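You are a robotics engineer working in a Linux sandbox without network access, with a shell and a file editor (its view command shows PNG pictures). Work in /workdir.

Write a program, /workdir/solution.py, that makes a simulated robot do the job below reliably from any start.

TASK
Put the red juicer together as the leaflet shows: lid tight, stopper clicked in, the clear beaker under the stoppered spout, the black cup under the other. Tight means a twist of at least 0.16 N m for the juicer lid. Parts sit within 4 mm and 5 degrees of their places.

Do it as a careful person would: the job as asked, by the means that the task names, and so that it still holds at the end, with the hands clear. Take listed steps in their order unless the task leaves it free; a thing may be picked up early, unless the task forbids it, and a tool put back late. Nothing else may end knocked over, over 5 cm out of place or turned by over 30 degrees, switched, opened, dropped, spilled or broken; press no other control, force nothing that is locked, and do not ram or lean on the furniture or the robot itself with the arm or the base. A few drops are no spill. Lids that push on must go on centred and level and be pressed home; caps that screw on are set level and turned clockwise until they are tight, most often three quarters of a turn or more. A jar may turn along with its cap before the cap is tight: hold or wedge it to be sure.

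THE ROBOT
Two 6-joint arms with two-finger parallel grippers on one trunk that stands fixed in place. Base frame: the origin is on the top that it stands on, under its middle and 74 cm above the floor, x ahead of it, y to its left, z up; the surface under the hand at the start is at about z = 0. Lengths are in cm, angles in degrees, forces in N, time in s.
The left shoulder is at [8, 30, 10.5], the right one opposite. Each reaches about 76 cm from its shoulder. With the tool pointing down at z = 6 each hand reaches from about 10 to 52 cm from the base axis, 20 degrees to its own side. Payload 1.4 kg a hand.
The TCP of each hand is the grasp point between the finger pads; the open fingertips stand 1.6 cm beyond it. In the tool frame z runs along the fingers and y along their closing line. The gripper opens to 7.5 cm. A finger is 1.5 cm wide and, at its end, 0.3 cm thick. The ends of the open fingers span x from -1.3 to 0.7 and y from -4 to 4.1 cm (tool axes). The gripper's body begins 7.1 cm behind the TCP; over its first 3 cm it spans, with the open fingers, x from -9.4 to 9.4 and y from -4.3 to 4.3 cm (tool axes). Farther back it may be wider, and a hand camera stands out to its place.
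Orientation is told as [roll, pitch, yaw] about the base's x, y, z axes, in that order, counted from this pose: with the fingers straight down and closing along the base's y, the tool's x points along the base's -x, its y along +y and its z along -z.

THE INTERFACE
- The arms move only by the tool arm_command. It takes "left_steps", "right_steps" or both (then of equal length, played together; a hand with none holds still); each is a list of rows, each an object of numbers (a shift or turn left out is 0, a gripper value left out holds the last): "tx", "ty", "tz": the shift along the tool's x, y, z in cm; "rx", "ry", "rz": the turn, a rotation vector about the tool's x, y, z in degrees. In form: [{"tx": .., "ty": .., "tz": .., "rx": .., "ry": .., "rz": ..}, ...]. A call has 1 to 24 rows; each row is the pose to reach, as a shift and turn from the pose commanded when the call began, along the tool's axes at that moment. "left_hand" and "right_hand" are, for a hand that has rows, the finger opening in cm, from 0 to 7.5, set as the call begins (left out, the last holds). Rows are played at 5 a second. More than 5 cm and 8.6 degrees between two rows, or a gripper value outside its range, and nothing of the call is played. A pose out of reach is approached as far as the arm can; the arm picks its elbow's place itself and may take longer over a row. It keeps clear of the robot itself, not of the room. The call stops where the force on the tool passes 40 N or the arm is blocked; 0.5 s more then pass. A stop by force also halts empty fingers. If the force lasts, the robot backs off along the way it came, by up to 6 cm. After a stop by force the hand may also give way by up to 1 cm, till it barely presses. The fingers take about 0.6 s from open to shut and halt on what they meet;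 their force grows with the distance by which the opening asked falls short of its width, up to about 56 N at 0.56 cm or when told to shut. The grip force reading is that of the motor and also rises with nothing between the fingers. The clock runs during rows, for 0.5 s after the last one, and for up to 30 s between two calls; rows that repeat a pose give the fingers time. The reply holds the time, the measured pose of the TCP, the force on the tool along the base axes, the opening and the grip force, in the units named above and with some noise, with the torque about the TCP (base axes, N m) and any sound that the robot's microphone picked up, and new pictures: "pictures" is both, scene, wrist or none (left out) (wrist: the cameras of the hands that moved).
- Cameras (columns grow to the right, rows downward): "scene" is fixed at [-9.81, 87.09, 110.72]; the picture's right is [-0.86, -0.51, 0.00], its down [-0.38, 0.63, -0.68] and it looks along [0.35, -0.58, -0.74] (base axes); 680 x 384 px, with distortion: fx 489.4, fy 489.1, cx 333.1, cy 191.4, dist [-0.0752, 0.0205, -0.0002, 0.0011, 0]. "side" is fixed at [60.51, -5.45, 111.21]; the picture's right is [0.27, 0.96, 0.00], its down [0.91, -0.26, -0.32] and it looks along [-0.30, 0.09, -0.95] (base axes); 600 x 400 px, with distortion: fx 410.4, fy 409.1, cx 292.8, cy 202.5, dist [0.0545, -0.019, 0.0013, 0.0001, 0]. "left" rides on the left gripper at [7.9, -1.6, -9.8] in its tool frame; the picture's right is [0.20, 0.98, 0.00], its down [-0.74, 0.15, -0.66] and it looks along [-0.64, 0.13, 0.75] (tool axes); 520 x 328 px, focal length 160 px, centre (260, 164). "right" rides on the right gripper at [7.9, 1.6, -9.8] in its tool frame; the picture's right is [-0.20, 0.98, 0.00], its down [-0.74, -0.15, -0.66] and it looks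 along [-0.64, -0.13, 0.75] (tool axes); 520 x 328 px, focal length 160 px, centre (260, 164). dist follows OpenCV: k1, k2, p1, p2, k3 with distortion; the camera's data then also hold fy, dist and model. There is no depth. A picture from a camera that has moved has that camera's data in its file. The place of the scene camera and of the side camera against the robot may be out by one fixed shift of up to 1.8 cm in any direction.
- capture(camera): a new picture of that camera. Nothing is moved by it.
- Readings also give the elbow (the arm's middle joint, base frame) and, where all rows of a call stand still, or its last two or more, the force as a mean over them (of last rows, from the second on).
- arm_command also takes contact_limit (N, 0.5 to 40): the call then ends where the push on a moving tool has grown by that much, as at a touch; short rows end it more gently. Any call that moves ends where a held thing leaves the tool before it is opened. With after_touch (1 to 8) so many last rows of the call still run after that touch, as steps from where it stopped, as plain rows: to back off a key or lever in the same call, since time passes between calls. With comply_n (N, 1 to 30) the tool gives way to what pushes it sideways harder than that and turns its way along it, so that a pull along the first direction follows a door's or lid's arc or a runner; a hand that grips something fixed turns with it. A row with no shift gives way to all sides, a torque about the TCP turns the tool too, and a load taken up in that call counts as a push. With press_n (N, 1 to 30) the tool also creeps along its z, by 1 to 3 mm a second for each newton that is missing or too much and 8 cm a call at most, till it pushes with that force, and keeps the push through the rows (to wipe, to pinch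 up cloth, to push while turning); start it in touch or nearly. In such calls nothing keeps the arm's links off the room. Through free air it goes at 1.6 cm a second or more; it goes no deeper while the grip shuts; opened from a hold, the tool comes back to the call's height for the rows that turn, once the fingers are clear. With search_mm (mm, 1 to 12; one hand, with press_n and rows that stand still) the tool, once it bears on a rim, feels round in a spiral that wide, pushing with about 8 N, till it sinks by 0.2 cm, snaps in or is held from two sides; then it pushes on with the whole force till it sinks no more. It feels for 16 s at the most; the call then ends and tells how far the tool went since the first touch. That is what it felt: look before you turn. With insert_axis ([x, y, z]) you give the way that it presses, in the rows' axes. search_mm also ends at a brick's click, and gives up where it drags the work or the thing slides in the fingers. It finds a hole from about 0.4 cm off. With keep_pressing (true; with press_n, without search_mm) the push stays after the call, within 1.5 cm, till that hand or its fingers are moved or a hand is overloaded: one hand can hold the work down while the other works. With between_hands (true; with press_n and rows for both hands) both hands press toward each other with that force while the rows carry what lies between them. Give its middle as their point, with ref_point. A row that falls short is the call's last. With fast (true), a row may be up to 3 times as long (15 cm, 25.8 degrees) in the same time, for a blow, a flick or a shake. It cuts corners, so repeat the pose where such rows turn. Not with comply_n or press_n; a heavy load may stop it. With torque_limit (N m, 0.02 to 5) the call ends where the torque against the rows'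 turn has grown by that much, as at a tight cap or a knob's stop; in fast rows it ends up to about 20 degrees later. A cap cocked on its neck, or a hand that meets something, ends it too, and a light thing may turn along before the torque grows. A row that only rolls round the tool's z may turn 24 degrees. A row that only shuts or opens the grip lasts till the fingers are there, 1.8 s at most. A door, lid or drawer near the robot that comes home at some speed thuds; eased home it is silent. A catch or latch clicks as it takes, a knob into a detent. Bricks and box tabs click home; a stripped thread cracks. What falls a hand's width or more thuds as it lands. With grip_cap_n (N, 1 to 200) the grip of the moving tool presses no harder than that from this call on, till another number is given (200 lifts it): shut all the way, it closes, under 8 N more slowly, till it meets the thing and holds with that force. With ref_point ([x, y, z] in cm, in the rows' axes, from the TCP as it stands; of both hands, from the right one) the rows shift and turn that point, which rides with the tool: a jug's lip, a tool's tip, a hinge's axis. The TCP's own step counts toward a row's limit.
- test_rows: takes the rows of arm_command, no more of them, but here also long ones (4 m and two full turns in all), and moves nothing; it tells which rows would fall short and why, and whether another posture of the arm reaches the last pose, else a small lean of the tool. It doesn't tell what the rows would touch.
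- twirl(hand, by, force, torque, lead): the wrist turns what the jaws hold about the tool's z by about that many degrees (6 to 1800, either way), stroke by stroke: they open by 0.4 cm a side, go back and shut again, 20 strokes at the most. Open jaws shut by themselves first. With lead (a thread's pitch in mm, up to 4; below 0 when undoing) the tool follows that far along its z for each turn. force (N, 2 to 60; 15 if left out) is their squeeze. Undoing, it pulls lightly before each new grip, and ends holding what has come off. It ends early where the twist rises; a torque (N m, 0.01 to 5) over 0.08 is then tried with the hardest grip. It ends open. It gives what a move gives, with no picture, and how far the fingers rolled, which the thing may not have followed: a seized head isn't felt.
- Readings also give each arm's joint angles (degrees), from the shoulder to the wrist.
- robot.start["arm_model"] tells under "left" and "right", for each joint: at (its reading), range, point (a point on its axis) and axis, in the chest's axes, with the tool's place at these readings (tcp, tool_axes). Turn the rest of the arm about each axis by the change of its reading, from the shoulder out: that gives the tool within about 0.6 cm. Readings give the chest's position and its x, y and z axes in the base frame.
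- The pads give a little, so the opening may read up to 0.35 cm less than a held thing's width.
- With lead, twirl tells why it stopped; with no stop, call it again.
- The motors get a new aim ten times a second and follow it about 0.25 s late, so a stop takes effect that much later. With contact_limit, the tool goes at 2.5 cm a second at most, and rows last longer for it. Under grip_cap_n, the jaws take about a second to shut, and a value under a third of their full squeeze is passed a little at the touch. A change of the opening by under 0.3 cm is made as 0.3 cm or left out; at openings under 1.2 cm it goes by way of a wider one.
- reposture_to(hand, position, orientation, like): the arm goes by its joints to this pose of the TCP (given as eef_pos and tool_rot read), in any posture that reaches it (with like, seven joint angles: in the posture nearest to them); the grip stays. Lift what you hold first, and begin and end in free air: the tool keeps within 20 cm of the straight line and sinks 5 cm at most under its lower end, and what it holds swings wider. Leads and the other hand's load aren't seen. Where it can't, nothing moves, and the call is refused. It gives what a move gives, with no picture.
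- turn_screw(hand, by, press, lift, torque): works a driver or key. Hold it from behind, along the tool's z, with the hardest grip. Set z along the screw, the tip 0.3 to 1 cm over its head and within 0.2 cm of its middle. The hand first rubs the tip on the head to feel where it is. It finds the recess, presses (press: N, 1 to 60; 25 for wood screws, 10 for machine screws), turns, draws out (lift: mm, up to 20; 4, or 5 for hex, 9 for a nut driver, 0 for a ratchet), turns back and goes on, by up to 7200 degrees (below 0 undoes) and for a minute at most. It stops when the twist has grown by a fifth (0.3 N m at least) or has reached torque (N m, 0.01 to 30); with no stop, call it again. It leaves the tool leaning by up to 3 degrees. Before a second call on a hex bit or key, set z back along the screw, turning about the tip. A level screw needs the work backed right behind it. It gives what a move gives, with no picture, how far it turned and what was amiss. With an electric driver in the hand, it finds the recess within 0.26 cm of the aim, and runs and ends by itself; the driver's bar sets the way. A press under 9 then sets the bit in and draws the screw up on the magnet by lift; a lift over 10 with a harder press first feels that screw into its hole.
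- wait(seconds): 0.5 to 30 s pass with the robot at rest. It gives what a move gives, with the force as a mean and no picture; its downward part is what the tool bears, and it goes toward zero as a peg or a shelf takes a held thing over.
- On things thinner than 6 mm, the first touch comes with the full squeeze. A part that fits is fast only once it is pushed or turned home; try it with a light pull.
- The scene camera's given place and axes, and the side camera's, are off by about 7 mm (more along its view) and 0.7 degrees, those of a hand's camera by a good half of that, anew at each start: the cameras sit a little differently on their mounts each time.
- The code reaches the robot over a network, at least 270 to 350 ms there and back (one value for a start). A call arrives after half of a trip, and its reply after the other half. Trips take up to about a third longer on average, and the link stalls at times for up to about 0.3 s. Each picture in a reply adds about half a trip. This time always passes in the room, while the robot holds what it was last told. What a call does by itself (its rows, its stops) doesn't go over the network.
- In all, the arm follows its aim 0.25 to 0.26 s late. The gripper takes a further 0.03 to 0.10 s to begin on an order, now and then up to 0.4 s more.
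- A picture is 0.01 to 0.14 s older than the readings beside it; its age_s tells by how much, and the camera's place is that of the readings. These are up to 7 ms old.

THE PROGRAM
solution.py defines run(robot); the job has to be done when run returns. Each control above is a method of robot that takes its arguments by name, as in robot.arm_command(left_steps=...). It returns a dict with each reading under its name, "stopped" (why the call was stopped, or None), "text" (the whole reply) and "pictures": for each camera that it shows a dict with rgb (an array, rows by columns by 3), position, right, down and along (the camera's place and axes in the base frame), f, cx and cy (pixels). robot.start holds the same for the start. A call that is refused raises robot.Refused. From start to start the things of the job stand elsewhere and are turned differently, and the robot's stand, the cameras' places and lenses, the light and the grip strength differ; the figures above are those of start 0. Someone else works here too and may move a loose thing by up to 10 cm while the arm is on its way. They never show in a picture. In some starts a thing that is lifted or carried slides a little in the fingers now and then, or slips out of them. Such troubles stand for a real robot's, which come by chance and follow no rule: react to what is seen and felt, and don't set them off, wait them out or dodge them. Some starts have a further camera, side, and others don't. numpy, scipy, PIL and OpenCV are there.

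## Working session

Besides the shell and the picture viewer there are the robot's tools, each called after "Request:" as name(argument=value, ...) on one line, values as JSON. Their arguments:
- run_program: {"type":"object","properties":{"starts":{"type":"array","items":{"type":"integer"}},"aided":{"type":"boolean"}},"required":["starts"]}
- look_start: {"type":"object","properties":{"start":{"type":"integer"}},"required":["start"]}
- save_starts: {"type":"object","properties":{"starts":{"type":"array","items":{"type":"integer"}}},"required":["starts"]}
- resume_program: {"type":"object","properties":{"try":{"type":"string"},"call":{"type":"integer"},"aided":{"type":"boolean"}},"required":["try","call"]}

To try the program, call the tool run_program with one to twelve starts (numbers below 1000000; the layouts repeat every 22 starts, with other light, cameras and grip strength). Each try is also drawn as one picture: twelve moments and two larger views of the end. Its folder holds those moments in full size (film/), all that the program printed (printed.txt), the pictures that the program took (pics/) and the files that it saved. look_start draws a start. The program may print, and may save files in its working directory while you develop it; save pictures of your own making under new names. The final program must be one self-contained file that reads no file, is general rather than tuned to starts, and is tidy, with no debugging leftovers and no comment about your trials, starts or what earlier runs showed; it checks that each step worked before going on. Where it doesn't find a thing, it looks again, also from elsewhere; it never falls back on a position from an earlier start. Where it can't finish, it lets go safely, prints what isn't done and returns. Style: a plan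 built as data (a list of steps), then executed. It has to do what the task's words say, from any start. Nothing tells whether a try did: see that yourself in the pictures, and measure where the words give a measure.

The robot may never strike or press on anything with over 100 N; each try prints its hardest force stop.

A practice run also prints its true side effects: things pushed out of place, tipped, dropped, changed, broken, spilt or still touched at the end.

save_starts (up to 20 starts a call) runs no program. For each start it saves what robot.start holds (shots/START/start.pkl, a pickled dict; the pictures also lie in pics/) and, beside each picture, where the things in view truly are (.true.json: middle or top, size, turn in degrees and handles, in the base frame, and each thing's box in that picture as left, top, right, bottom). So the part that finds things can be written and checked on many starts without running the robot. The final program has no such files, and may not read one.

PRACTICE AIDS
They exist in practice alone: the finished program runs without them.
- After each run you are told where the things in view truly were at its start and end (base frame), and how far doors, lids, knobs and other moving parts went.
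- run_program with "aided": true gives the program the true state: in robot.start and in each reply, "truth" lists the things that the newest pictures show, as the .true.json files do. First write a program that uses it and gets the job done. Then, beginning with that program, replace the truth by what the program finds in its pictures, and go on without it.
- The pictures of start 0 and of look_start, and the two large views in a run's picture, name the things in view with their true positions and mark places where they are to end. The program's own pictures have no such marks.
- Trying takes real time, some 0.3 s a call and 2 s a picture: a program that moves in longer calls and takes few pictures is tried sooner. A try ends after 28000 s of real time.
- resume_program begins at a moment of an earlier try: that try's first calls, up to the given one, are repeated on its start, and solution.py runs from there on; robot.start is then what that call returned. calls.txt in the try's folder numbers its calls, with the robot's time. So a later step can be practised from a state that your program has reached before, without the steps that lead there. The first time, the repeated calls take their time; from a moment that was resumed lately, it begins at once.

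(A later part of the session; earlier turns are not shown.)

```bash
cd /workdir; wc -l src/*.py; cat src/job.py
```

```text
   172 src/belief.py
   280 src/cell.py
   159 src/finding.py
   218 src/geometry.py
   497 src/handling.py
   185 src/hands.py
   401 src/job.py
   132 src/kinematics.py
   170 src/parts.py
   214 src/planning.py
   235 src/vision.py
  2663 total
from dataclasses import replace
from handling import *
# --- cut ---

# ----------------------------------------------------------------------------------------
# The steps of the job.
# ----------------------------------------------------------------------------------------

SURVEY = np.array([(-70, -12, 95, 72, 52, 100), (42, -9, 83, 73, 92, 99),
                   (78, -32, 109, 74, 132, -100), (-4, -18, 94, 75, 136, -93)], float)
PLAINEST_FIRST = ("base", "hopper", "lid", "pusher", "auger", "wiper", "strainer", "drum", "cup", "beaker", "stopper")
POST = Grip(0, 16.2, 2.5, 5.0, 1.3)
POST_GRIPS = np.concatenate([standing(y=8.19) @ POST.poses(np.arange(0, 360, 90), tilt) for tilt in range(30, 81, 10)])
# Prices, turns and shifts of the base.  A move has to save more strain than its price.
BASE_MOVES = [(6 + abs(turn) / 15 + length / 2, turn, euler("z", heading) @ (length, 0, 0))
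              for turn in range(-180, 181, 15)
              for length, heading in [(0, 0), *product((5, 10), (135, 180, 225))] if turn or length]
EASY = 11                           # the least strain that the work at the spouts takes
RING = Grip(4.42, 4.75, 0.35, 1.4, 0.35)        # on the wiper frame, deep in the drum
RING_GRIPS = np.concatenate([RING.poses(HEADINGS, tilt) for tilt in range(15, 41, 5)])
COLLAR = replace(PARTS["lid"].grip, force=28)
TIGHT = 0.5                         # N m on the wrist, of which the joints' friction makes up to 0.2
THREAD = 250                        # degrees through which the lid runs freely, at the least
# With one finger on the stopper and the other under the spout, in the drum's frame.
PINCHES = np.concatenate([standing(SOCKET[0], 0, 2.55, HEADINGS)
                          @ pose(axes=euler("y", dip - 90) @ TOOL_DOWN @ euler("z", roll))
                          @ pose((-0.1, 0, dip / 60 - 0.6)) for roll in (-90, 90) for dip in (0, 11, 22)])
GIRTH = Grip(0, 7.0, 6.6, WIDE_OPEN, 1.1, 15)    # across a standing vessel; a pinch on its rim would swing it
GIRTH_GRIPS = np.concatenate([GIRTH.poses(HEADINGS, tilt) for tilt in range(50, 76, 5)])
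HAIR = 0.4 * UP
TOLERANCES = (0.16, 0.16, 0.18, 0.2, 0.24, 0.3)        # for a vessel's place, from one try to the next
CLICKED = (4.3, 5.5)                # how wide spout and stopper are between the fingers


def survey(cell):
    """Find all parts and the clutter, and learn how the cameras and the arms are off."""
    pictures = [] if cell.things else cell.fixed_pictures(cell.robot.start)
    for hand in cell.hands:
        hand.swing([hand.joints, np.maximum(hand.joints - (0, 30, 0, 0, 0, 0), hand.tool.chain.limits[:, 0] + 8),
                    mirrored(PARKED, hand.side)])
    pictures += cell.fixed_pictures()
    for hand in cell.hands:
        for posture in SURVEY:
            hand.swing([hand.joints, mirrored(posture, hand.side)], opening=WIDE_OPEN)
            pictures.append(cell.hand_picture(hand, lasting=True))
        hand.swing([hand.joints, mirrored(PARKED, hand.side)])
    for fresh in in_turn([[], []], cell.sweep()):
        pictures += fresh[:2]
        for picture in fresh:
            cell.study(picture, np.inf)
        for bar in (0.75, 0.62, MISSING):
            missing = [name for name in PLAINEST_FIRST
                       if name not in cell.things and not cell.find(name, pictures, bar)]
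        if cell.things:
            cell.map_clutter(pictures)
        if not missing:
            return
    raise Failure(f"not found: {', '.join(missing)}")


# -- moving things that stay where they stand ---------------------------------------------

def course(start, turn, shift=np.zeros(3)):
    """Poses that lead a standing thing through a turn about its axis and a shift."""
    shares = np.linspace(0, 1, int(max(abs(turn) / 10, np.linalg.norm(shift) / 2)) + 2)
    return shifted(start @ standing(yaw=shares * turn), np.outer(shares, shift))


def best_stroke(cell, name, grips, opening, frames, margins=(0.15, 0.5)):
    """A hand and a grip that lead a part along a course, and through how many of its poses."""
    tools, rest, options = shifted((frames @ grips[:, None])[:, :, None], np.outer((0, 1), HOVER)), cell.scene(name), []
    for hand in cell.hands:
        worst = cell.space(hand, {**rest, name: frames[0]}, parked=True).strain(tools[:, 0], opening, margins[0])
        space = cell.space(hand, rest, parked=True)
        for step in range(1, len(frames)):
            if (live := np.isfinite(worst)).any():
                worst[live] = np.maximum(worst[live], space.strain(tools[live, step], opening, margins[1]))
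                options.append((worst.min() - step, hand, grips[worst.argmin()], step + 1))
    return cheapest(options, f"no grip moves the {name}")


def assembled(base):
    """The poses of all parts in the finished juicer."""
    scene = {"base": base}
    for name, seat in SEATS.items():
        scene[name] = seat.pose(scene)
    return scene


def corridor(name, scene):
    """Points that a part passes through on the way into its seat."""
    ends = shifted(SEATS[name].pose(scene), np.outer((0, 1), SEATS[name].way_out(scene)))
    return apply(ends, PARTS[name].skin).reshape(-1, 3)


def head_on(cell, scene, name, grips, least, awkward=0):
    """For each hand, the strain and the pose of its best grip that the open fingers slide straight onto."""
    tools = scene[name] @ grips[:, None] @ pose(np.outer((0, -2, -4), UP))
    strains = {hand: cell.space(hand, scene, parked=True).strain(tools, WIDE_OPEN, least) + awkward
               for hand in cell.hands}
    return [(strain.min(), hand, grips[strain.argmin()]) for hand, strain in strains.items()]


def pinches(cell, scene):
    return head_on(cell, scene, "drum", PINCHES, 0.2, 12 * PINCHES[:, 2, 2] ** 2)


def finishing_strain(cell, base, bound=np.inf):
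    """How hard the work at the spouts would be with the base in this pose; infinite above the bound."""
    whole, names = assembled(base), ["base", *SEATS]
    total = 20 * sum(cell.clutter.query(corridor(name, whole), distance_upper_bound=1.5)[0].min() < 1.5
                     for name in ("beaker", "cup", "drum"))
    if total < bound:
        total += min(option[0] for option in pinches(cell, {name: whole[name] for name in names[:-2]}))
    for name in ("stopper", "beaker", "cup", "drum"):
        if total >= bound:
            return np.inf
        total += best_grip(name, placing_strains(cell, name, {k: whole[k] for k in names[:names.index(name)]}))[0]
    return total + 2 * max(total - 16, 0)


def swept_by_base(frames):
    return apply(frames, PARTS["base"].skin).reshape(-1, 3)


def post_stroke(cell, frames):
    return best_stroke(cell, "base", POST_GRIPS, POST.opening, frames)


def can_move_base(cell, frames):
    """Whether the hands could lead the base along a course, once the loose parts are out of the way."""
    before, during = (cell.clutter.query(swept_by_base(part))[0].min() for part in (frames[:1], frames))
    with suppress(Failure):
        while during > min(before - 0.3, 1) and len(frames) > 1:
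            frames = frames[post_stroke(cell.less(SEATS), frames)[2] - 1:]
    return len(frames) == 1


def best_course(cell):
    """The course to where the base should stand for the arms to work at both spouts; None to leave it."""
    base = cell.pose_of("base")
    least, best = finishing_strain(cell, base), None
    for price, turn, shift in sorted(BASE_MOVES, key=lambda move: move[0]):
        if price + EASY > least:
            break
        frames = course(base, turn, shift)
        price += 4 * len(in_the_way(cell, swept_by_base(frames)))
        cost = price + finishing_strain(cell, frames[-1], least - price)
        if cost < least and can_move_base(cell, frames):
            least, best = cost, frames
    if np.isinf(least):
        raise Failure("the spouts are out of reach however the base is moved")
    return best


def move_base(cell):
    """Turn and draw the base by its post, where the arms could not work at both spouts as it stands."""
    for _ in range(8):
        if (frames := best_course(cell)) is None:
            return
        for name in in_the_way(cell, swept_by_base(frames)):
            put_aside(cell, name, np.vstack([swept_by_base(frames), apply(frames[-1], disc(16))]))
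        hand, grip, count = with_room(cell, partial(post_stroke, frames=frames), frames[:1, :3, 3])
        reach(cell, hand, "base", grip, POST.opening)
        squeeze(hand, POST, "base's post")
        try:
            hand.haul(*cell.pose_of("base") @ inverse(frames[0]) @ frames[1:count] @ grip, within=spreads(0.8, 4))
            hand.relax()
        finally:
            cell.put("base", None, hand.pose @ inverse(grip), spreads(0.7, 5))
        back_off(cell, hand, POST.opening)
        inspect(cell, hand, "base", [(None, cell.pose_of("base"), spreads(0.7, 5))])
    raise Failure("the base does not get to where it is needed")


# -- putting the juicer together ----------------------------------------------------------

def carry_toward_seat(cell, name):
    """Clear the way, and carry a part to its seat or to a stop where it can be gripped anew."""
    cell.review()
    for other in in_the_way(cell, corridor(name, cell.scene(name))):
        if other != name:
            put_aside(cell, other, keep_free(cell))
    ends = np.array([cell.pose_of(name), SEATS[name].pose(cell.scene())])[:, :3, 3]
    transfer(cell, name, *with_room(cell, partial(choose_transfer, name=name), ends))


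def fit(cell, name):
    """Put a part into its seat."""
    for _ in range(4):
        if not is_seated(cell, name):
            carry_toward_seat(cell, name)
    if not is_seated(cell, name):
        raise Failure(f"the {name} does not sit right")


def wiper_skew(cell):
    """By how many degrees the wiper frame is seen to be turned from its place."""
    wiper = cell.things["wiper"]
    wiper.loosen(spreads(0.1, (0, 0, 4)))
    for fresh in cell.views(apply(wiper.pose, PARTS["wiper"].middle), 1, "wiper"):
        cell.study(fresh[0])
    return wrapped(yaw_of(seat_offset(cell, "wiper")), PARTS["wiper"].period)


def straighten_wiper(cell):
    """The wiper frame can turn as it falls into its seat; turn it back by its upper ring."""
    for _ in range(3):
        fit(cell, "wiper")
        if abs(skew := wiper_skew(cell)) < 3:
            return
        turns = course(np.eye(4), -0.85 * skew)
        try:
            hand, grip, _ = best_stroke(cell, "wiper", RING_GRIPS, RING.opening, cell.pose_of("wiper") @ turns, (0, 0))
        except Failure:
            break
        reach(cell, hand, "wiper", grip, RING.opening)
        squeeze(hand, RING, "wiper frame")
        frames = cell.pose_of("wiper") @ turns
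        hand.glide(*frames[1:] @ grip)
        hand.settle(frames[-1] @ grip)
        cell.put("wiper", "drum", frames[-1], SNUG)
        back_off(cell, hand, RING.opening)
    if abs(skew := wiper_skew(cell)) > 4:
        print(f"The wiper frame stays turned by {abs(skew):.0f} degrees.")


def nudge(cell, name, aim):
    """Lift a standing vessel by a hair, and set it down at a small offset from its seat."""
    shift = apply(SEATS[name].pose(cell.scene()), aim) - cell.pose_of(name)[:3, 3]
    strain, hand, grip = min(head_on(cell, cell.scene(), name, GIRTH_GRIPS, 0), key=lambda option: option[0])
    if np.isinf(strain):
        return carry_toward_seat(cell, name)
    reach(cell, hand, name, grip, WIDE_OPEN)
    start = hand.pose
    centring = pose((0, (inverse(start) @ cell.pose_of(name) @ grip)[1, 3], 0))
    end = shifted(start @ centring, shift)
    grasp(cell, hand, name, GIRTH)
    hand.glide(shifted(start, HAIR), shifted(end, HAIR))
    hand.settle(shifted(end, HAIR))
    hand.glide(end)
    hand.settle(end)
    cell.put(name, None, cell.pose_of(name), 2.5 * SNUG)
    hand.load = None
    back_off(cell, hand, WIDE_OPEN)


def stand(cell, name):
    """Stand a vessel under its spout, and nudge it until it is measured to be in its place."""
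    for _ in range(4):
        if not is_over_seat(cell, name):
            carry_toward_seat(cell, name)
    aim = np.zeros(3)
    for attempt, tolerance in enumerate(TOLERANCES):
        if not is_over_seat(cell, name):
            break
        cell.measure(name)
        miss = seat_offset(cell, name)[:3, 3]
        if np.linalg.norm(miss) < tolerance:
            return
        aim = np.clip(aim - 0.3 * miss * (attempt > 0), -0.4, 0.4)
        nudge(cell, name, aim)
    raise Failure(f"the {name} does not stand right")


def arc(frame, grip, start, end):
    """Tool poses that turn a frame about its axis from one angle to another."""
    return frame @ standing(yaw=np.linspace(start, end, int(abs(end - start) / 5) + 2)[1:]) @ grip


def wind_up(hand):
    """Turn on clockwise in small steps; returns the greatest twist that is met."""
    start, centre, twists = hand.aim, pose(hand.tool.reading[:3, 3]), [0]
    while max(twists) < TIGHT and len(twists) < 8:
        hand.command([centre @ standing(yaw=-3 * len(twists)) @ inverse(centre) @ start] * 2, hand.aim)
        twists.append(hand.twist)
    return max(twists)


def tighten_lid(cell):
    """Screw the lid down in strokes, and wind it up against its seat; it has to stand firm repeatedly."""
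    cell.put("lid", "drum", SEATS["lid"].pose(cell.scene()), SNUG)
    grips_on_collar = np.concatenate([COLLAR.poses(HEADINGS, tilt) for tilt in range(45, 81, 5)])
    frames = course(cell.pose_of("lid"), -90)
    hand, grip, count = best_stroke(cell, "lid", grips_on_collar, WIDE_OPEN, frames)
    stroke = yaw_of(inverse(frames[0]) @ frames[count - 1])
    reach(cell, hand, "lid", grip, WIDE_OPEN)
    lid, collar, firm = standing(*cell.pose_of("lid")[:3, 3], yaw_of(cell.pose_of("lid"))), COLLAR, 0
    for _ in range(16):
        squeeze(hand, collar, "lid")
        start, limit = hand.pose, 0.3 if cell.screwed - stroke > THREAD else 0.7
        met = firm or hand.follow(arc(lid, grip, 0, stroke + 12), torque_limit=limit) or hand.twist > limit
        twist = wind_up(hand) if met else 0
        angle = np.degrees(twist_between(start, hand.pose)[5])
        cell.screwed -= angle
        hand.set_fingers(WIDE_OPEN)
        firm = firm + 1 if twist >= TIGHT - 0.05 and cell.screwed > THREAD - 30 else 0
        if firm >= (2 if angle > -10 else 3):
            back_off(cell, hand, WIDE_OPEN)
            cell.things["base"].loosen(spreads(0.2, 3))
            cell.put("lid", "drum", shifted(SEATS["lid"].pose(cell.scene()), -0.2 * UP), SNUG)
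            cell.look(hand)
            return
        collar = replace(collar, force=collar.force + 5 * (not firm and cell.screwed > THREAD + 60))
        hand.follow(arc(lid, grip, angle, 0))
        hand.settle(lid @ grip)
    raise Failure("the lid does not get tight")


def best_pinch(cell):
    return cheapest(pinches(cell, cell.scene()), "no hand can pinch the stopper")


def click_stopper(cell):
    """Press the stopper home between the fingers, which spares the drum a push that would tip it."""
    fit(cell, "stopper")
    hand, grip = with_room(cell, best_pinch, cell.pose_of("stopper")[None, :3, 3])
    reach(cell, hand, "drum", grip, WIDE_OPEN)
    hand.sounds = ""
    for force in (15, 45, 200):
        if "snap" not in hand.sounds:
            hand.set_fingers(0, force)
    clicked = CLICKED[0] < hand.opening < CLICKED[1]
    back_off(cell, hand, WIDE_OPEN)
    cell.look(hand)
    if not clicked:
        seat = SEATS["stopper"].pose(cell.scene())
        inspect(cell, hand, "stopper", [("drum", seat, SNUG), ("drum", shifted(seat, UP), ASTRAY)])
        raise Failure("the stopper did not click in")


def clear_hands(cell):
    for hand in cell.hands:
        cell.park(hand)


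def finish(cell):
    """Take the hands away, and see that everything still sits."""
    for _ in range(2):
        clear_hands(cell)
        cell.review()
        astray = [name for name in ("beaker", "cup") if not is_seated(cell, name)]
        if not astray:
            return clear_hands(cell)
        for name in astray:
            stand(cell, name)
    raise Failure("the beaker and the cup do not stay in their places")


# ----------------------------------------------------------------------------------------
# The plan, in the leaflet's order.
# ----------------------------------------------------------------------------------------

ATTEMPTS = 6
PLAN = [
    ("find the parts", survey),
    ("stand the base so that both spouts can be reached", move_base),
    ("set the drum on the base", fit, "drum"),
    ("put the wiper frame in", fit, "wiper"),
    ("turn it as the leaflet shows", straighten_wiper),
    ("put the strainer in", fit, "strainer"),
    ("put the auger in", fit, "auger"),
    ("set the lid on", fit, "lid"),
    ("screw the lid tight", tighten_lid),
    ("set the hopper on", fit, "hopper"),
    ("put the pusher in", fit, "pusher"),
    ("click the stopper in", click_stopper),
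    ("stand the beaker under the stoppered spout", stand, "beaker"),
    ("stand the cup under the other spout", stand, "cup"),
    ("clear the hands and check", finish),
]


def succeeds(aim, action, *arguments):
    """Whether an action works; if not, its failure is reported."""
    try:
        action(*arguments)
    except Failure as failure:
        print(f"Could not {aim}: {failure}.")
        return False
    return True


def carry_out(cell, aim, action, *arguments):
    """Try a step until it works; after each failure the hands are freed."""
    for _ in range(ATTEMPTS):
        if succeeds(aim, action, cell, *arguments):
            return True
        any(succeeds("let go", let_go, cell) for _ in range(2))
    return False


def run(robot):
    cell = Cell(robot)
    for done, step in enumerate(PLAN):
        if not carry_out(cell, *step):
            for hand in cell.hands:
                succeeds("clear the hands", cell.park, hand)
            print("Not done:", "; ".join(aim for aim, *_ in PLAN[done:]) + ".")
            return
    print("The juicer is put together.")
```

```bash
cd /workdir; bash tools/nl.sh 043 | head -150; cat tools/nl.sh
```

```text
== runs/043_start124
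 |S
 T M err(-.0 .2) est (-.23 .42) y-.1
 N(.00 .00) g(-.20 .27)>(-.26 .08) e(.08 -.10) t(.03 -.33)>(.06 -.23) M err(-.1 -.2) est (-.04 -.40) y-.4
 N(.01 .12) g(.06 -.23)>(-.07 -.30) e(.17 .19) t(.22 .24)>(.34 .31) M err(-.1 .1) est (.28 .42) y-.1
 N(-.07 -.01) g(.31 .21)>(.31 .21) e(-.10 -.25) t(-.07 -.30)>(-.07 -.30) M err(-.0 -.1) est (-.09 -.44) y-.2
 N(-.04 .13) g(-.07 -.30)>(-.07 -.30) e(-.12 .24) t(-.10 .24)>(-.13 .15) M err(-.0 .2) est (-.16 .30) y-.0
 N(.00 .04) g(-.13 .15)>(-.13 .15) e(.06 -.12) t(.22 -.07)>(.22 -.07) M err(.0 .1) est (.24 .01) y.1 |S
 N(-.39 -.31) g(.22 -.07)>(.25 -.29) e(-.45 -.37) t(-.44 -.49)>(-.44 -.49) M err(-.0 .0) est (-.47 -.44) y-.3
 N(.20 -.11) g(-.44 -.49)>(-.51 -.68) e(.24 -.04) t(.19 -.17)>(.19 -.17) M err(-.0 -.1) est (.15 -.26) y-.2
 N(-.00 -.00) g(.19 -.17)>(.16 -.26) e(-.09 -.02) t(.03 -.01)>(.06 .08) M err(.0 .0) est (.08 .12) y-.0 |S
 T M err(.1 .0) est (-.04 .09) y-.5 |S
 N(-.05 -.03) g(-.10 .06)>(-.10 .06) e(-.04 -.04) t(-.13 -.04)>(-.13 -.04) M err(.1 .1) est (-.04 .02) y-.6
 N(.00 .00) g(-.13 -.04)>(-.10 .06) e(-.10 -.25) t(-.16 -.13)>(-.16 -.13) M err(.1 -.0) est (-.04 -.16) y-.4 |S
FINAL dru.14 wip.09 str.07 aug.08 lid.21 hop.00 pus.00 sto.12 bea.10 cup.21

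== runs/043_start131
 |S
 T M err(-.2 .1) est (.05 -.19) y-.1
 N(.00 .00) g(.21 -.32)>(.18 -.41) e(.04 -.01) t(.17 -.10)>(.17 -.10) M err(-.1 .0) est (.04 -.05) y-.1 |S
 N(-.08 -.39) g(.17 -.10)>(.17 -.10) e(.06 -.43) t(.28 -.44)>(.28 -.44) M err(-.2 .0) est (.12 -.39) y-.2
 N(-.30 .35) g(.28 -.44)>(.25 -.54) e(-.39 .34) t(-.08 .49)>(-.08 .49) M err(-.1 .0) est (-.18 .51) y-.1
 N(.00 -.00)
 locate beaker g(-.08 .49)>(.02 .47) e(-.31 -.28) t(.14 -.19)>(.11 -.29) M err(-.1 .1) est (.03 -.21) y-.1 |S
 T M err(-.1 -.1) est (-.02 -.01) y-.2 |S
 N(-.35 -.32) g(.05 .09)>(.05 .09) e(-.57 -.31) t(-.35 -.21)>(-.35 -.21) M err(-.1 -.1) est (-.41 -.30) y-.2
 N(.00 -.00) g(-.35 -.21)>(-.28 -.34) e(-.24 .09) t(.02 -.01)>(.02 -.01) M err(-.0 -.0) est (-.03 -.05) y-.1 |S
FINAL dru.11 wip.07 str.05 aug.19 lid.22 hop.14 pus.10 sto.12 bea.31 cup.02

== runs/043_start231
 |S
 T M err(-.1 .1) est (-.27 -.38) y.4
 N(.00 .00)
 locate beaker g(-.20 -.47)>(-.10 -.47) e(-.10 .13) t(.10 .13)>(.10 .13) M err(-.1 -.0) est (.01 .11) y.3 |S
 N(.19 .10)
 locate beaker
Could not x: the has been moved.
 N(.24 .39) g(-6.90 -5.07)>(-6.80 -5.07) e(-.02 .92) t(-.87 -.59)>(-.94 -.90) M err(-.0 .1) est (.80 -1.30) y.9
 N(-.38 .21) g(.80 -1.35)>(.90 -1.34) e(-.56 -.03) t(-.43 .15)>(-.43 .15) M err(-.2 -.0) est (-.60 .14) y.4
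 N(.00 .00) g(-.43 .15)>(-.54 .24) e(.12 .11) t(.08 .09)>(.08 .09) M err(-.0 -.3) est (.06 -.19) y-.2 |S
 T M err(.0 -.0) est (-.10 .00) y.1 |S
 N(-.06 .12) g(-.14 .05)>(-.24 .05) e(-.28 .07) t(-.15 .15)>(-.05 .16) M err(.0 -.1) est (-.02 .08) y.2
 N(-.00 .00) g(-.05 .16)>(-.05 .16) e(-.27 .20) t(-.14 .05)>(-.24 .05) M err(.0 .0) est (-.21 .07) y-.1 |S
FINAL dru.16 wip.09 str.02 aug.19 lid.22 hop.00 pus.20 sto.09 bea.12 cup.24

== runs/043_start236
 |S
 T M err(-.1 .0) est (-.01 .04) y-.0 |S
 N(-.01 -.36) g(.09 .01)>(.01 -.10) e(.07 -.41) t(.24 -.37)>(.24 -.37) M err(-.1 .1) est (.17 -.32) y.1
 N(.31 -.29) g(.24 -.37)>(.25 -.47) e(.27 -.22) t(.34 -.36)>(.43 -.25) M err(-.1 .1) est (.34 -.16) y.2
 N(-.00 .00) g(.43 -.25)>(.34 -.36) e(.06 .19) t(.01 -.10)>(-.01 .00) M err(-.0 .1) est (-.05 .07) y.1 |S
 T
 T M err(-.0 .0) est (.22 -.01) y.1
 N(.00 .00) g(.26 -.03)>(.29 -.23) e(-.13 .09) t(-.15 .02)>(-.15 .02) M err(.0 -.0) est (-.14 .01) y.1 |S
 N(.05 -.04) g(-.15 .02)>(-.15 .02) e(-.18 -.26) t(-.22 -.19)>(-.24 -.09) M err(.0 -.0) est (-.20 -.11) y-.0
 N(-.00 .00) g(-.24 -.09)>(-.12 -.18) e(-.18 -.10) t(-.14 -.08)>(-.14 -.08) M err(.0 -.0) est (-.12 -.10) y.1 |S
FINAL dru.10 wip.11 str.15 aug.01 lid.20 hop.14 pus.10 sto.14 bea.01 cup.16

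== runs/043_start237
 |S
 T M err(-.1 -.0) est (-.00 .08) y-.5 |S
 N(-.13 -.36) g(.08 .12)>(.08 .22) e(.02 -.41) t(-.13 -.38)>(-.13 -.48) M err(-.0 -.0) est (-.15 -.48) y-.5
 N(-.32 .32) g(-.13 -.48)>(-.03 -.38) e(-.32 .22) t(-.12 .32)>(-.12 .22) M err(-.1 -.0) est (-.22 .18) y-.7
 N(-.00 -.00) g(-.12 .22)>(-.12 .32) e(.04 .04) t(.18 .12)>(.18 .12) M err(-.1 -.1) est (.07 .02) y-.7 |S
 T M err(-8.0 -1.3) est (-.12 .21) y-.7
 N(.00 .00)
 locate cup
Could not stand the under the other spout: the cup has been moved.
 T M err(.0 .2) est (.01 .13) y-.9 |S
 N(.12 .25) g(-.02 -.06)>(-.02 -.06) e(-.05 .15) t(-.02 .14)>(-.02 .04) M err(.0 .1) est (.00 .18) y-.7
 N(-.00 -.00) g(-.02 .04)>(-.02 .04) e(-.01 -.10) t(-.03 -.16)>(.28 .14) M err(.1 .1) est (.34 .20) y-.7 |S M err(.1 .1) est (.35 .26) y-.9
 N(.00 .00) g(.28 .14)>(.38 .23) M err(.0 .1) est (-.09 .03) y-.8
FINAL dru.17 wip.17 str.10 aug.19 lid.21 hop.10 pus.14 sto.10 bea.21 cup.14

== runs/043_start241
 |S
 T M err(-.2 .1) est (-.08 .63) y.6
 N(.00 .00)
 locate beaker g(.07 .53)>(.04 .43) e(-.00 -.01) t(.25 -.26)>(.25 -.26) M err(-.1 .1) est (.16 -.17) y.6
 N(-.05 .05) g(.25 -.26)>(.10 -.74) e(-.14 .13) t(.02 -.30)>(.02 -.30) M err(-.1 .1) est (-.10 -.17) y.5
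 N(-.02 .10)
 locate beaker g(.02 -.30)>(.05 -.20) e(-.14 .10) t(-.01 -.07)>(-.01 -.07) M err(-.1 .1) est (-.10 .04) y.6 |S
 N(.05 -.39)
 locate beaker g(-.01 -.07)>(-.04 -.17) e(-.03 -.25) t(.06 -.52)>(.06 -.52) M err(-.1 .0) est (-.04 -.48) y.4
 N(-.31 .20)
 locate beaker g(.06 -.52)>(.10 -.74) e(-.50 .34) t(-.27 .11)>(-.27 .11) M err(-.1 .1) est (-.34 .18) y.4
 N(.00 .00)
 locate beaker g(-.27 .11)>(-.30 .01) e(-.09 .09) t(.05 -.20)>(.05 -.20) M err(-.1 .1) est (-.00 -.13) y.5 |S
 T M err(-.0 -.2) est (.00 .13) y.3 |S
 N(.25 .09) g(.05 .31)>(.08 .09) e(.18 .03) t(.21 .16)>(.21 .16) M err(-.0 -.1) est (.20 .02) y.4
 N(.00 -.00) g(.21 .16)>(.18 .06) e(-.07 -.12) t(.05 -.01)>(.05 -.01) M err(-.1 -.2) est (-.02 -.19) y.5 |S
FINAL dru.04 wip.20 str.15 aug.07 lid.22 hop.00 pus.14 sto.15 bea.21 cup.05

== runs/043_start242
 |S
 T M err(-.0 -.1) est (-.07 -.37) y-.5
 N(.00 .00) g(-.04 -.28)>(-.03 -.18) e(-.09 .13) t(.03 .22)>(.11 .10) M err(-.1 -.2) est (.05 -.09) y-.8 |S
 N(.05 .28) g(.11 .10)>(.13 .20) e(.03 .54) t(.18 .60)>(.17 .50) M err(-.0 -.1) est (.16 .41) y-.6
 N(.12 -.07) g(.17 .50)>(.10 .71) e(.07 .04) t(.11 .10)>(.11 .10) M err(-.1 -.1) est (.05 .00) y-.7
 N(-.00 .00) g(.11 .10)>(.05 .42) e(-.20 .23) t(-.06 .33)>(-.04 .43) M err(-.1 -.2) est (-.13 .25) y-.8 |S
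 T M err(-.0 .1) est (.08 -.14) y-.3
 N(.00 .00) g(.08 -.20)>(.08 -.20) e(-.08 .05) t(-.01 -.09)>(-.01 -.09) M err(.0 .0) est (.00 -.08) y-.1 |S
 N(.37 -.27) g(-.01 -.09)>(-.01 -.09) e(.28 -.04) t(.48 -.26)>(.77 -.30) M err(-.0 .0) est (.76 -.27) y-.3
 N(.00 -.00) g(.77 -.30)>(.77 -.30) e(-.14 .06) t(-.11 -.07)>(-.09 .03) M err(-.0 -.1) est (-.09 -.04) y-.2 |S M err(-.1 -.2) est (-.11 .21) y-.7
 N(.00 .00) g(-.04 .43)>(-.04 .43) M err(-.1 -.2) est (-.02 .01) y-1.0
FINAL dru.13 wip.05 str.05 aug.15 lid.21 hop.10 pus.10 sto.08 bea.22 cup.09

== runs/043_start243
 |S
 T M err(-.0 .1) est (-.26 -.36) y.2
 N(.00 .00) g(-.22 -.48)>(-.22 -.48) e(.08 -.09) t(-.03 -.00)>(.06 -.06) M err(-.1 .1) est (-.01 .06) y.2 |S
 N(.03 -.01) g(.06 -.06)>(.06 -.06) e(.16 -.20) t(.00 -.14)>(.09 -.20) M err(-.0 .1) est (.06 -.08) y.2
 N(.24 -.37) g(.09 -.20)>(.06 -.06) e(.28 -.34) t(.28 -.44)>(.28 -.44) M err(-.0 .0) est (.28 -.40) y.0
 N(.00 .00) g(.28 -.44)>(.34 -.36) e(-.10 -.01) t(-.03 -.00)>(-.03 -.00) M err(-.1 .0) est (-.10 .02) y.0 |S
 T M err(-.0 -.1) est (.11 -.39) y.4
 N(.00 .00) g(.12 -.30)>(.04 -.24) e(.15 -.20) t(-.08 -.05)>(-.08 -.05) M err(.0 -.0) est (-.03 -.06) y.3 |S
 N(-.23 -.32) g(-.08 -.05)>(-.16 .00) e(-.32 -.59) t(-.29 -.39)>(-.29 -.39) M err(.0 -.1) est (-.27 -.45) y.5
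 N(-.00 -.00) g(-.29 -.39)>(-.13 -.49) e(-.10 -.03) t(-.08 -.05)>(.01 -.10) M err(-.0 -.1) est (-.03 -.18) y.3 |S
 locate beaker
FINAL dru.10 wip.13 str.13 aug.20 lid.20 hop.00 pus.10 sto.07 bea.03 cup.10

for d in runs/$1_start*; do echo "== $d"; sed -n '/STEP 12/,$p' $d/dev.txt | grep -E "^  measured|^  nudge|^  G |^  B |Could|locate|FINAL|transfer|^STEP" | sed -E 's/ +/ /g; s/ t0//g; s/ -?0\.0\)/)/g; s/#[0-9]+ //; s/beaker //; s/cup //; s/(-?)0\./\1./g' | awk '/^STEP/{printf " |S"; next} /^ G/{printf " g%s %s>%s %s", $6,$7,$9,$10; next} /^ B/{printf " e%s %s t%s %s>%s %s",$3,$4,$6,$7,$9,$10; next} /^ nudge/{printf "\n N%s %s", $2, $3; next} /^ measured/{sub(/.*err/,"err"); sub(/baseyaw/,"y"); printf " M %s", $0; next} /^ transfer/{printf "\n T";next} {printf "\n%s", $0}' | cut -c1-170; echo; done
```

```bash
cd /workdir; cat src/cell.py
```

```text
from contextlib import suppress
from itertools import islice
from hands import *
# --- cut ---

# ----------------------------------------------------------------------------------------
# The work cell: both hands, the cameras, and what is known of the parts and of the clutter.
# ----------------------------------------------------------------------------------------

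CONFIRMED = 0.5                     # share of a part's expected edges that proves it to be there
CERTAIN = 0.6                       # share that does so where it was not expected
MISSING = 0.35                      # share under which it may have gone
# Tool poses from which the hand's camera looks at the origin.
VANTAGES = np.array([pose(axes=euler("ZY", heading, -tilt) @ TOOL_DOWN @ euler("z", roll)) @ pose((1, 0, -back))
                     for heading in range(0, 360, 20) for tilt in (20, 35, 50, 65)
                     for roll in (-90, 0, 90) for back in (13, 22)])


class Cell:
    def __init__(self, robot):
        self.robot, self.belief = robot, Belief()
        self.hands = [Hand(robot, side, self.belief) for side in SIDES]
        self.cameras = {name: Frame(self.belief, None, camera_pose(data), spreads(1.2, 0.7))
                        for name, data in robot.start["pictures"].items() if name not in SIDES}
        self.things, self.clutter = {}, cKDTree(np.empty((0, 3)))
        self.screwed = 0.0              # degrees by which the lid has been turned on its thread

    def other(self, hand):
        return self.hands[hand is self.hands[0]]

    def pose_of(self, name):
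        """A part's pose; None stands for the table."""
        return self.things[name].pose if name else np.eye(4)

    def scene(self, *without):
        """The poses of the parts, less the named ones and those that ride on them."""
        gone = [self.things[name] for name in without if name in self.things]
        return {name: thing.pose for name, thing in self.things.items() if not thing.rides_on(gone)}

    def less(self, names):
        """The cell as it would be without some loose parts."""
        rest = copy.copy(self)
        rest.things = {name: thing for name, thing in self.things.items() if name not in names}
        return rest

    def loose(self):
        """The parts that stand on the table."""
        return [name for name, thing in self.things.items() if thing.parent is None]

    def bottom_of(self, name):
        """The part on the table that a part rides on, or that it is."""
        return next((other for other in self.loose() if name not in self.scene(other)), name)

    def put(self, name, on, frame, deviations):
        """Take a part to have this pose in the room, and to rest on another one or on the table."""
        parent = self.things.get(on)
        local = inverse(parent.pose) @ frame if parent else PARTS[name].at_rest(frame)
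        if name not in self.things:
            self.things[name] = Frame(self.belief, parent, local, np.zeros(6))
        self.things[name].reset(parent, local, np.zeros(6))
        self.things[name].loosen(deviations)

    # -- seeing ---------------------------------------------------------------------------

    def hide_robot(self, picture, holder=None):
        """Mask the mast and the arms, but for the arm that holds the camera."""
        picture.hide_spheres(np.vstack([MAST_SPHERES] + [
            hand.tool.chain.column if hand is holder else hand.spheres() for hand in self.hands]))
        return picture

    def hand_picture(self, hand, lasting=False):
        """A picture from a hand's camera; a lasting one can still be used once the hand has moved."""
        picture = self.hide_robot(hand.capture(), hand)
        if lasting:
            if hand.opening > WIDE_OPEN - 0.2:
                hand.check_mount(picture)
            picture.camera = hand.camera.frozen()
        return picture

    def fixed_pictures(self, reply=None):
        """A picture from each fixed camera: a new one, or the one in a reply."""
        return [self.hide_robot(Picture((reply or self.robot.capture(camera=name))["pictures"][name], camera))
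                for name, camera in self.cameras.items()]

    def track(self, picture, name):
        """Refine a part's pose from a picture.  Returns how well it shows there; None if out of sight."""
        picture.refresh()
        thing, scene = self.things[name], self.scene()
        outline = Outline.of_part(picture, scene, name)
        if outline.weights.sum() < 6:
            return None
        jacobian = relative_jacobian(thing, picture.camera)
        prior, twist = self.belief.doubt(jacobian) + MODEL_ERROR, np.zeros(6)
        if outline.wander(picture, thing.pose, prior) > 1.5:
            twist = outline.search(picture, thing.pose, prior)
            outline = Outline.of_part(picture, {**scene, name: twisted(thing.pose, twist)}, name)
            if outline.weights.sum() < 6:
                return 0.0
        twist, posterior, agreement = outline.fit(picture, thing.pose, prior, twist)
        if agreement > CONFIRMED and twist @ np.linalg.solve(prior, twist) < 40:
            self.belief.update(jacobian, prior, twist, posterior)
            return agreement
        return min(agreement, CONFIRMED)

    def confirms(self, picture, name):
        return (self.track(picture, name) or 0) > CONFIRMED

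    def study(self, picture, within=45):
        """Track the parts near a camera, those that look largest first; returns how well each shows."""
        distances = {name: np.linalg.norm(apply(frame, PARTS[name].middle) - picture.eye[:3, 3])
                     for name, frame in self.scene().items()}
        names = sorted(distances, key=lambda name: distances[name] / PARTS[name].span)
        agreements = {name: self.track(picture, name) for name in names if distances[name] < within}
        return {name: agreement for name, agreement in agreements.items() if agreement is not None}

    def look(self, hand, name=None):
        """Look with a hand's camera; returns the parts that it confirms.  A named one is searched for."""
        picture = self.hand_picture(hand)
        seen = {part for part, agreement in self.study(picture).items() if agreement > CONFIRMED}

        def nearby():
            self.things[name].loosen(spreads(0.6, 5))
            return self.track(picture, name) or 0

        if name and name not in seen and self.belief.tried(nearby, CERTAIN) > CERTAIN:
            seen.add(name)
        return seen

    def find(self, name, pictures, bar=MISSING, toppled=False):
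        """Search the table for a part whose outline shows better than a bar.  Returns whether it was found."""
        known = self.pose_of(name) if name in self.things else None
        rests = [picture.without(self.scene(name)) for picture in pictures]
        pictures = sorted(pictures, key=Picture.slack)

        def showing(frame):
            self.put(name, None, frame, spreads(pictures[0].slack() + 0.8, 6))
            agreements = [self.track(picture, name) for picture in pictures]
            agreements = [agreement for agreement in agreements if agreement is not None]
            return np.mean(agreements) if agreements and np.percentile(agreements, 75) > CONFIRMED else 0

        frames = likeliest(islice(candidates(rests, name, known), 3), 3)
        if toppled:
            frames += likeliest(islice(candidates(rests, name, known, UPSIDE_DOWN), 2), 2)
            frames += likeliest((option for heading in range(0, 360, 15)
                                 for option in islice(candidates(rests, name, known, heading), 1)), 8)
            frames.sort(key=lambda frame: -self.belief.tried(partial(showing, frame)))
        for frame in frames:
            if self.belief.tried(partial(showing, frame), bar) > bar:
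                return True
            if known is None:
                self.things.pop(name)
        return False

    def map_clutter(self, pictures):
        """Carve out what else stands on the table.  Where the arms stand and park, there is known to be room."""
        points = clutter_points(pictures, self.scene())
        arms = np.vstack([hand.spheres(mirrored(PARKED, hand.side)) for hand in self.hands])
        feet = np.array([hand.tool.chain.foot for hand in self.hands])
        self.clutter = cKDTree(points[((cdist(points, arms[:, :3]) - arms[:, 3]).min(1) > 4.5)
                                      & (cdist(points[:, :2], feet[:, :2]).min(1) > 12)])

    def search(self, name, pictures, bar=CERTAIN):
        """Find a part as it stands or, if it is round, as it may have fallen."""
        return self.find(name, pictures, 0.7) or self.find(name, pictures, bar, toppled=not PARTS[name].period)

    def review(self):
        """Check the table with the fixed cameras, and follow up the parts that have been moved."""
        pictures = self.fixed_pictures()
        reports = [self.study(picture, np.inf) for picture in pictures]
        missing = [name for name in self.loose()
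                   if max((report[name] for report in reports if name in report), default=1) < MISSING]
        for name in [name for name in missing if not self.search(name, pictures)]:
            if not any(hand.load for hand in self.hands):
                with suppress(Failure):
                    self.locate(name)

    def views(self, point, count=3, name=None, square_to=np.zeros(3)):
        """Yield new pictures of a point, or of the part that is there, each time from another side.

        The line of sight is kept square to a direction, where one is given.
        """
        earlier = []
        for _ in range(count):
            options = [(*self.vantage(hand, point, name, earlier, square_to), hand)
                       for hand in self.hands if not hand.load]
            cost, target, hand = min(options, key=lambda option: option[0])
            if np.isinf(cost):
                return
            if not self.other(hand).load:
                self.park(self.other(hand))
            self.travel(hand, target, WIDE_OPEN)
            earlier.append(unit(hand.camera.pose[:3, 3] - point))
            yield [self.hand_picture(hand, lasting=True), *self.fixed_pictures()]

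    def sweep(self):
        """Yield new pictures of one stretch of the table after another."""
        for y, x in product((35, 0, 60, -35), (18, 42)):
            yield from self.views(np.array([x, y, 8.0]), 1)

    def vantage(self, hand, point, name, earlier, square_to):
        """The cost and the pose of a hand's best view of a point, away from the earlier lines of sight."""
        space, tools = self.space(hand, parked=not self.other(hand).load), shifted(VANTAGES, point)
        tools = tools[tools[:, 2, 3] > 16]
        eyes = apply(tools, hand.mount[None, :3, 3])[:, 0]
        line, sights = np.insert(np.linspace(point, eyes, 10, axis=1), 3, 1.5, axis=-1), unit(eyes - point)
        blocked = np.clip(1 - self.space(hand, self.scene(name)).gaps_to_things(line) / 2, 0, 1).mean(1)
        repeated = (sights @ np.reshape(earlier, (-1, 3)).T).max(1, initial=0.5)
        cost = (space.strain(tools[:, None], WIDE_OPEN, 2) + np.linalg.norm(eyes - point, axis=1) / 4
                + 8 * np.abs(sights[:, 2] - 0.65) + 60 * np.abs(sights @ square_to) + 40 * blocked + 20 * repeated)
        return cost.min(), tools[cost.argmin()]

    def sight_post(self):
        """Take the base's yaw anew from a view in line with its post, where it shows best."""
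        base = self.things["base"]
        for fresh in self.views(apply(base.pose, PARTS["base"].middle), 1, "base", base.pose[:3, 0]):
            base.loosen(spreads(0, 3))
            self.track(fresh[0], "base")

    def measure(self, name):
        """Find the exact place of a part beside the base: where three views together show its edges best."""
        thing, base, pictures = self.things[name], self.things["base"], []
        base.loosen(spreads(0.1, 1))
        for fresh in self.views(apply(thing.pose, PARTS[name].middle), 5, name):
            for picture in fresh:
                self.less([name]).study(picture, np.inf)
            pictures.append(fresh[0])
        self.sight_post()
        for step in (0.1, 0.025):
            shifts, support = step * np.mgrid[-15:16, -15:16, :1].reshape(3, -1).T, 0
            for picture in pictures:
                picture.refresh()
                outline = Outline.of_part(picture, self.scene(), name, 2)
                support += outline.support(picture, thing.pose, shifts) if len(outline.points) else 0
            thing.reset(base, inverse(base.pose) @ thing.pose @ pose(shifts[np.argmax(support)]), spreads(0.01, 0.1))
        thing.ride_on(None)
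        if max((self.track(picture, name) or 0 for picture in pictures), default=0) < MISSING:
            self.locate(name)
            raise Failure(f"the {name} does not show where it was set down")

    def locate(self, name):
        """Find a part that is not where it was thought to be.  A doubtful find is looked at from near by."""
        hinted = True
        for _ in range(2):
            middle, pictures = self.pose_of(name)[:3, 3] * (1, 1, 0) + PARTS[name].middle, []
            for fresh in self.views(middle, 3, name) if hinted else self.sweep():
                for picture in fresh:
                    self.study(picture)
                pictures = [picture for picture in pictures if picture.camera not in self.cameras.values()][-2:] + fresh
                if self.search(name, pictures):
                    return
            hinted = pictures and self.search(name, pictures, MISSING)
        if not hinted:
            raise Failure(f"the {name} is not to be found on the table")

    # -- moving ---------------------------------------------------------------------------

    def space(self, hand, scene=None, parked=False):
        """The room for one hand, with the other one where it is or parked."""
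        other = self.other(hand)
        spheres = other.spheres(mirrored(PARKED, other.side) if parked else None)
        return Space(hand.tool.true_chain(), self.scene() if scene is None else scene, self.clutter, spheres,
                     hand.mishaps)

    def travel(self, hand, target, opening=None):
        """Take the hand through free air to a pose."""
        for _ in range(3):
            space = self.space(hand, self.scene(hand.load))
            load = hand.load and (hand.load, self.things[hand.load].local)
            postures = space.path(hand.joints, space.chain.solve(target), max(hand.opening, opening or 0), load)
            if postures is None:
                break
            hand.swing(postures, opening=opening)
            if hand.is_at(target, spreads(2.5, 10)):
                return
        raise Failure(f"the {hand.side} hand has no free way")

    def park(self, hand):
        target = hand.tool.true_chain().forward(mirrored(PARKED, hand.side))[0]
        if np.linalg.norm(target[:3, 3] - hand.pose[:3, 3]) > 4:
            self.travel(hand, target)
```

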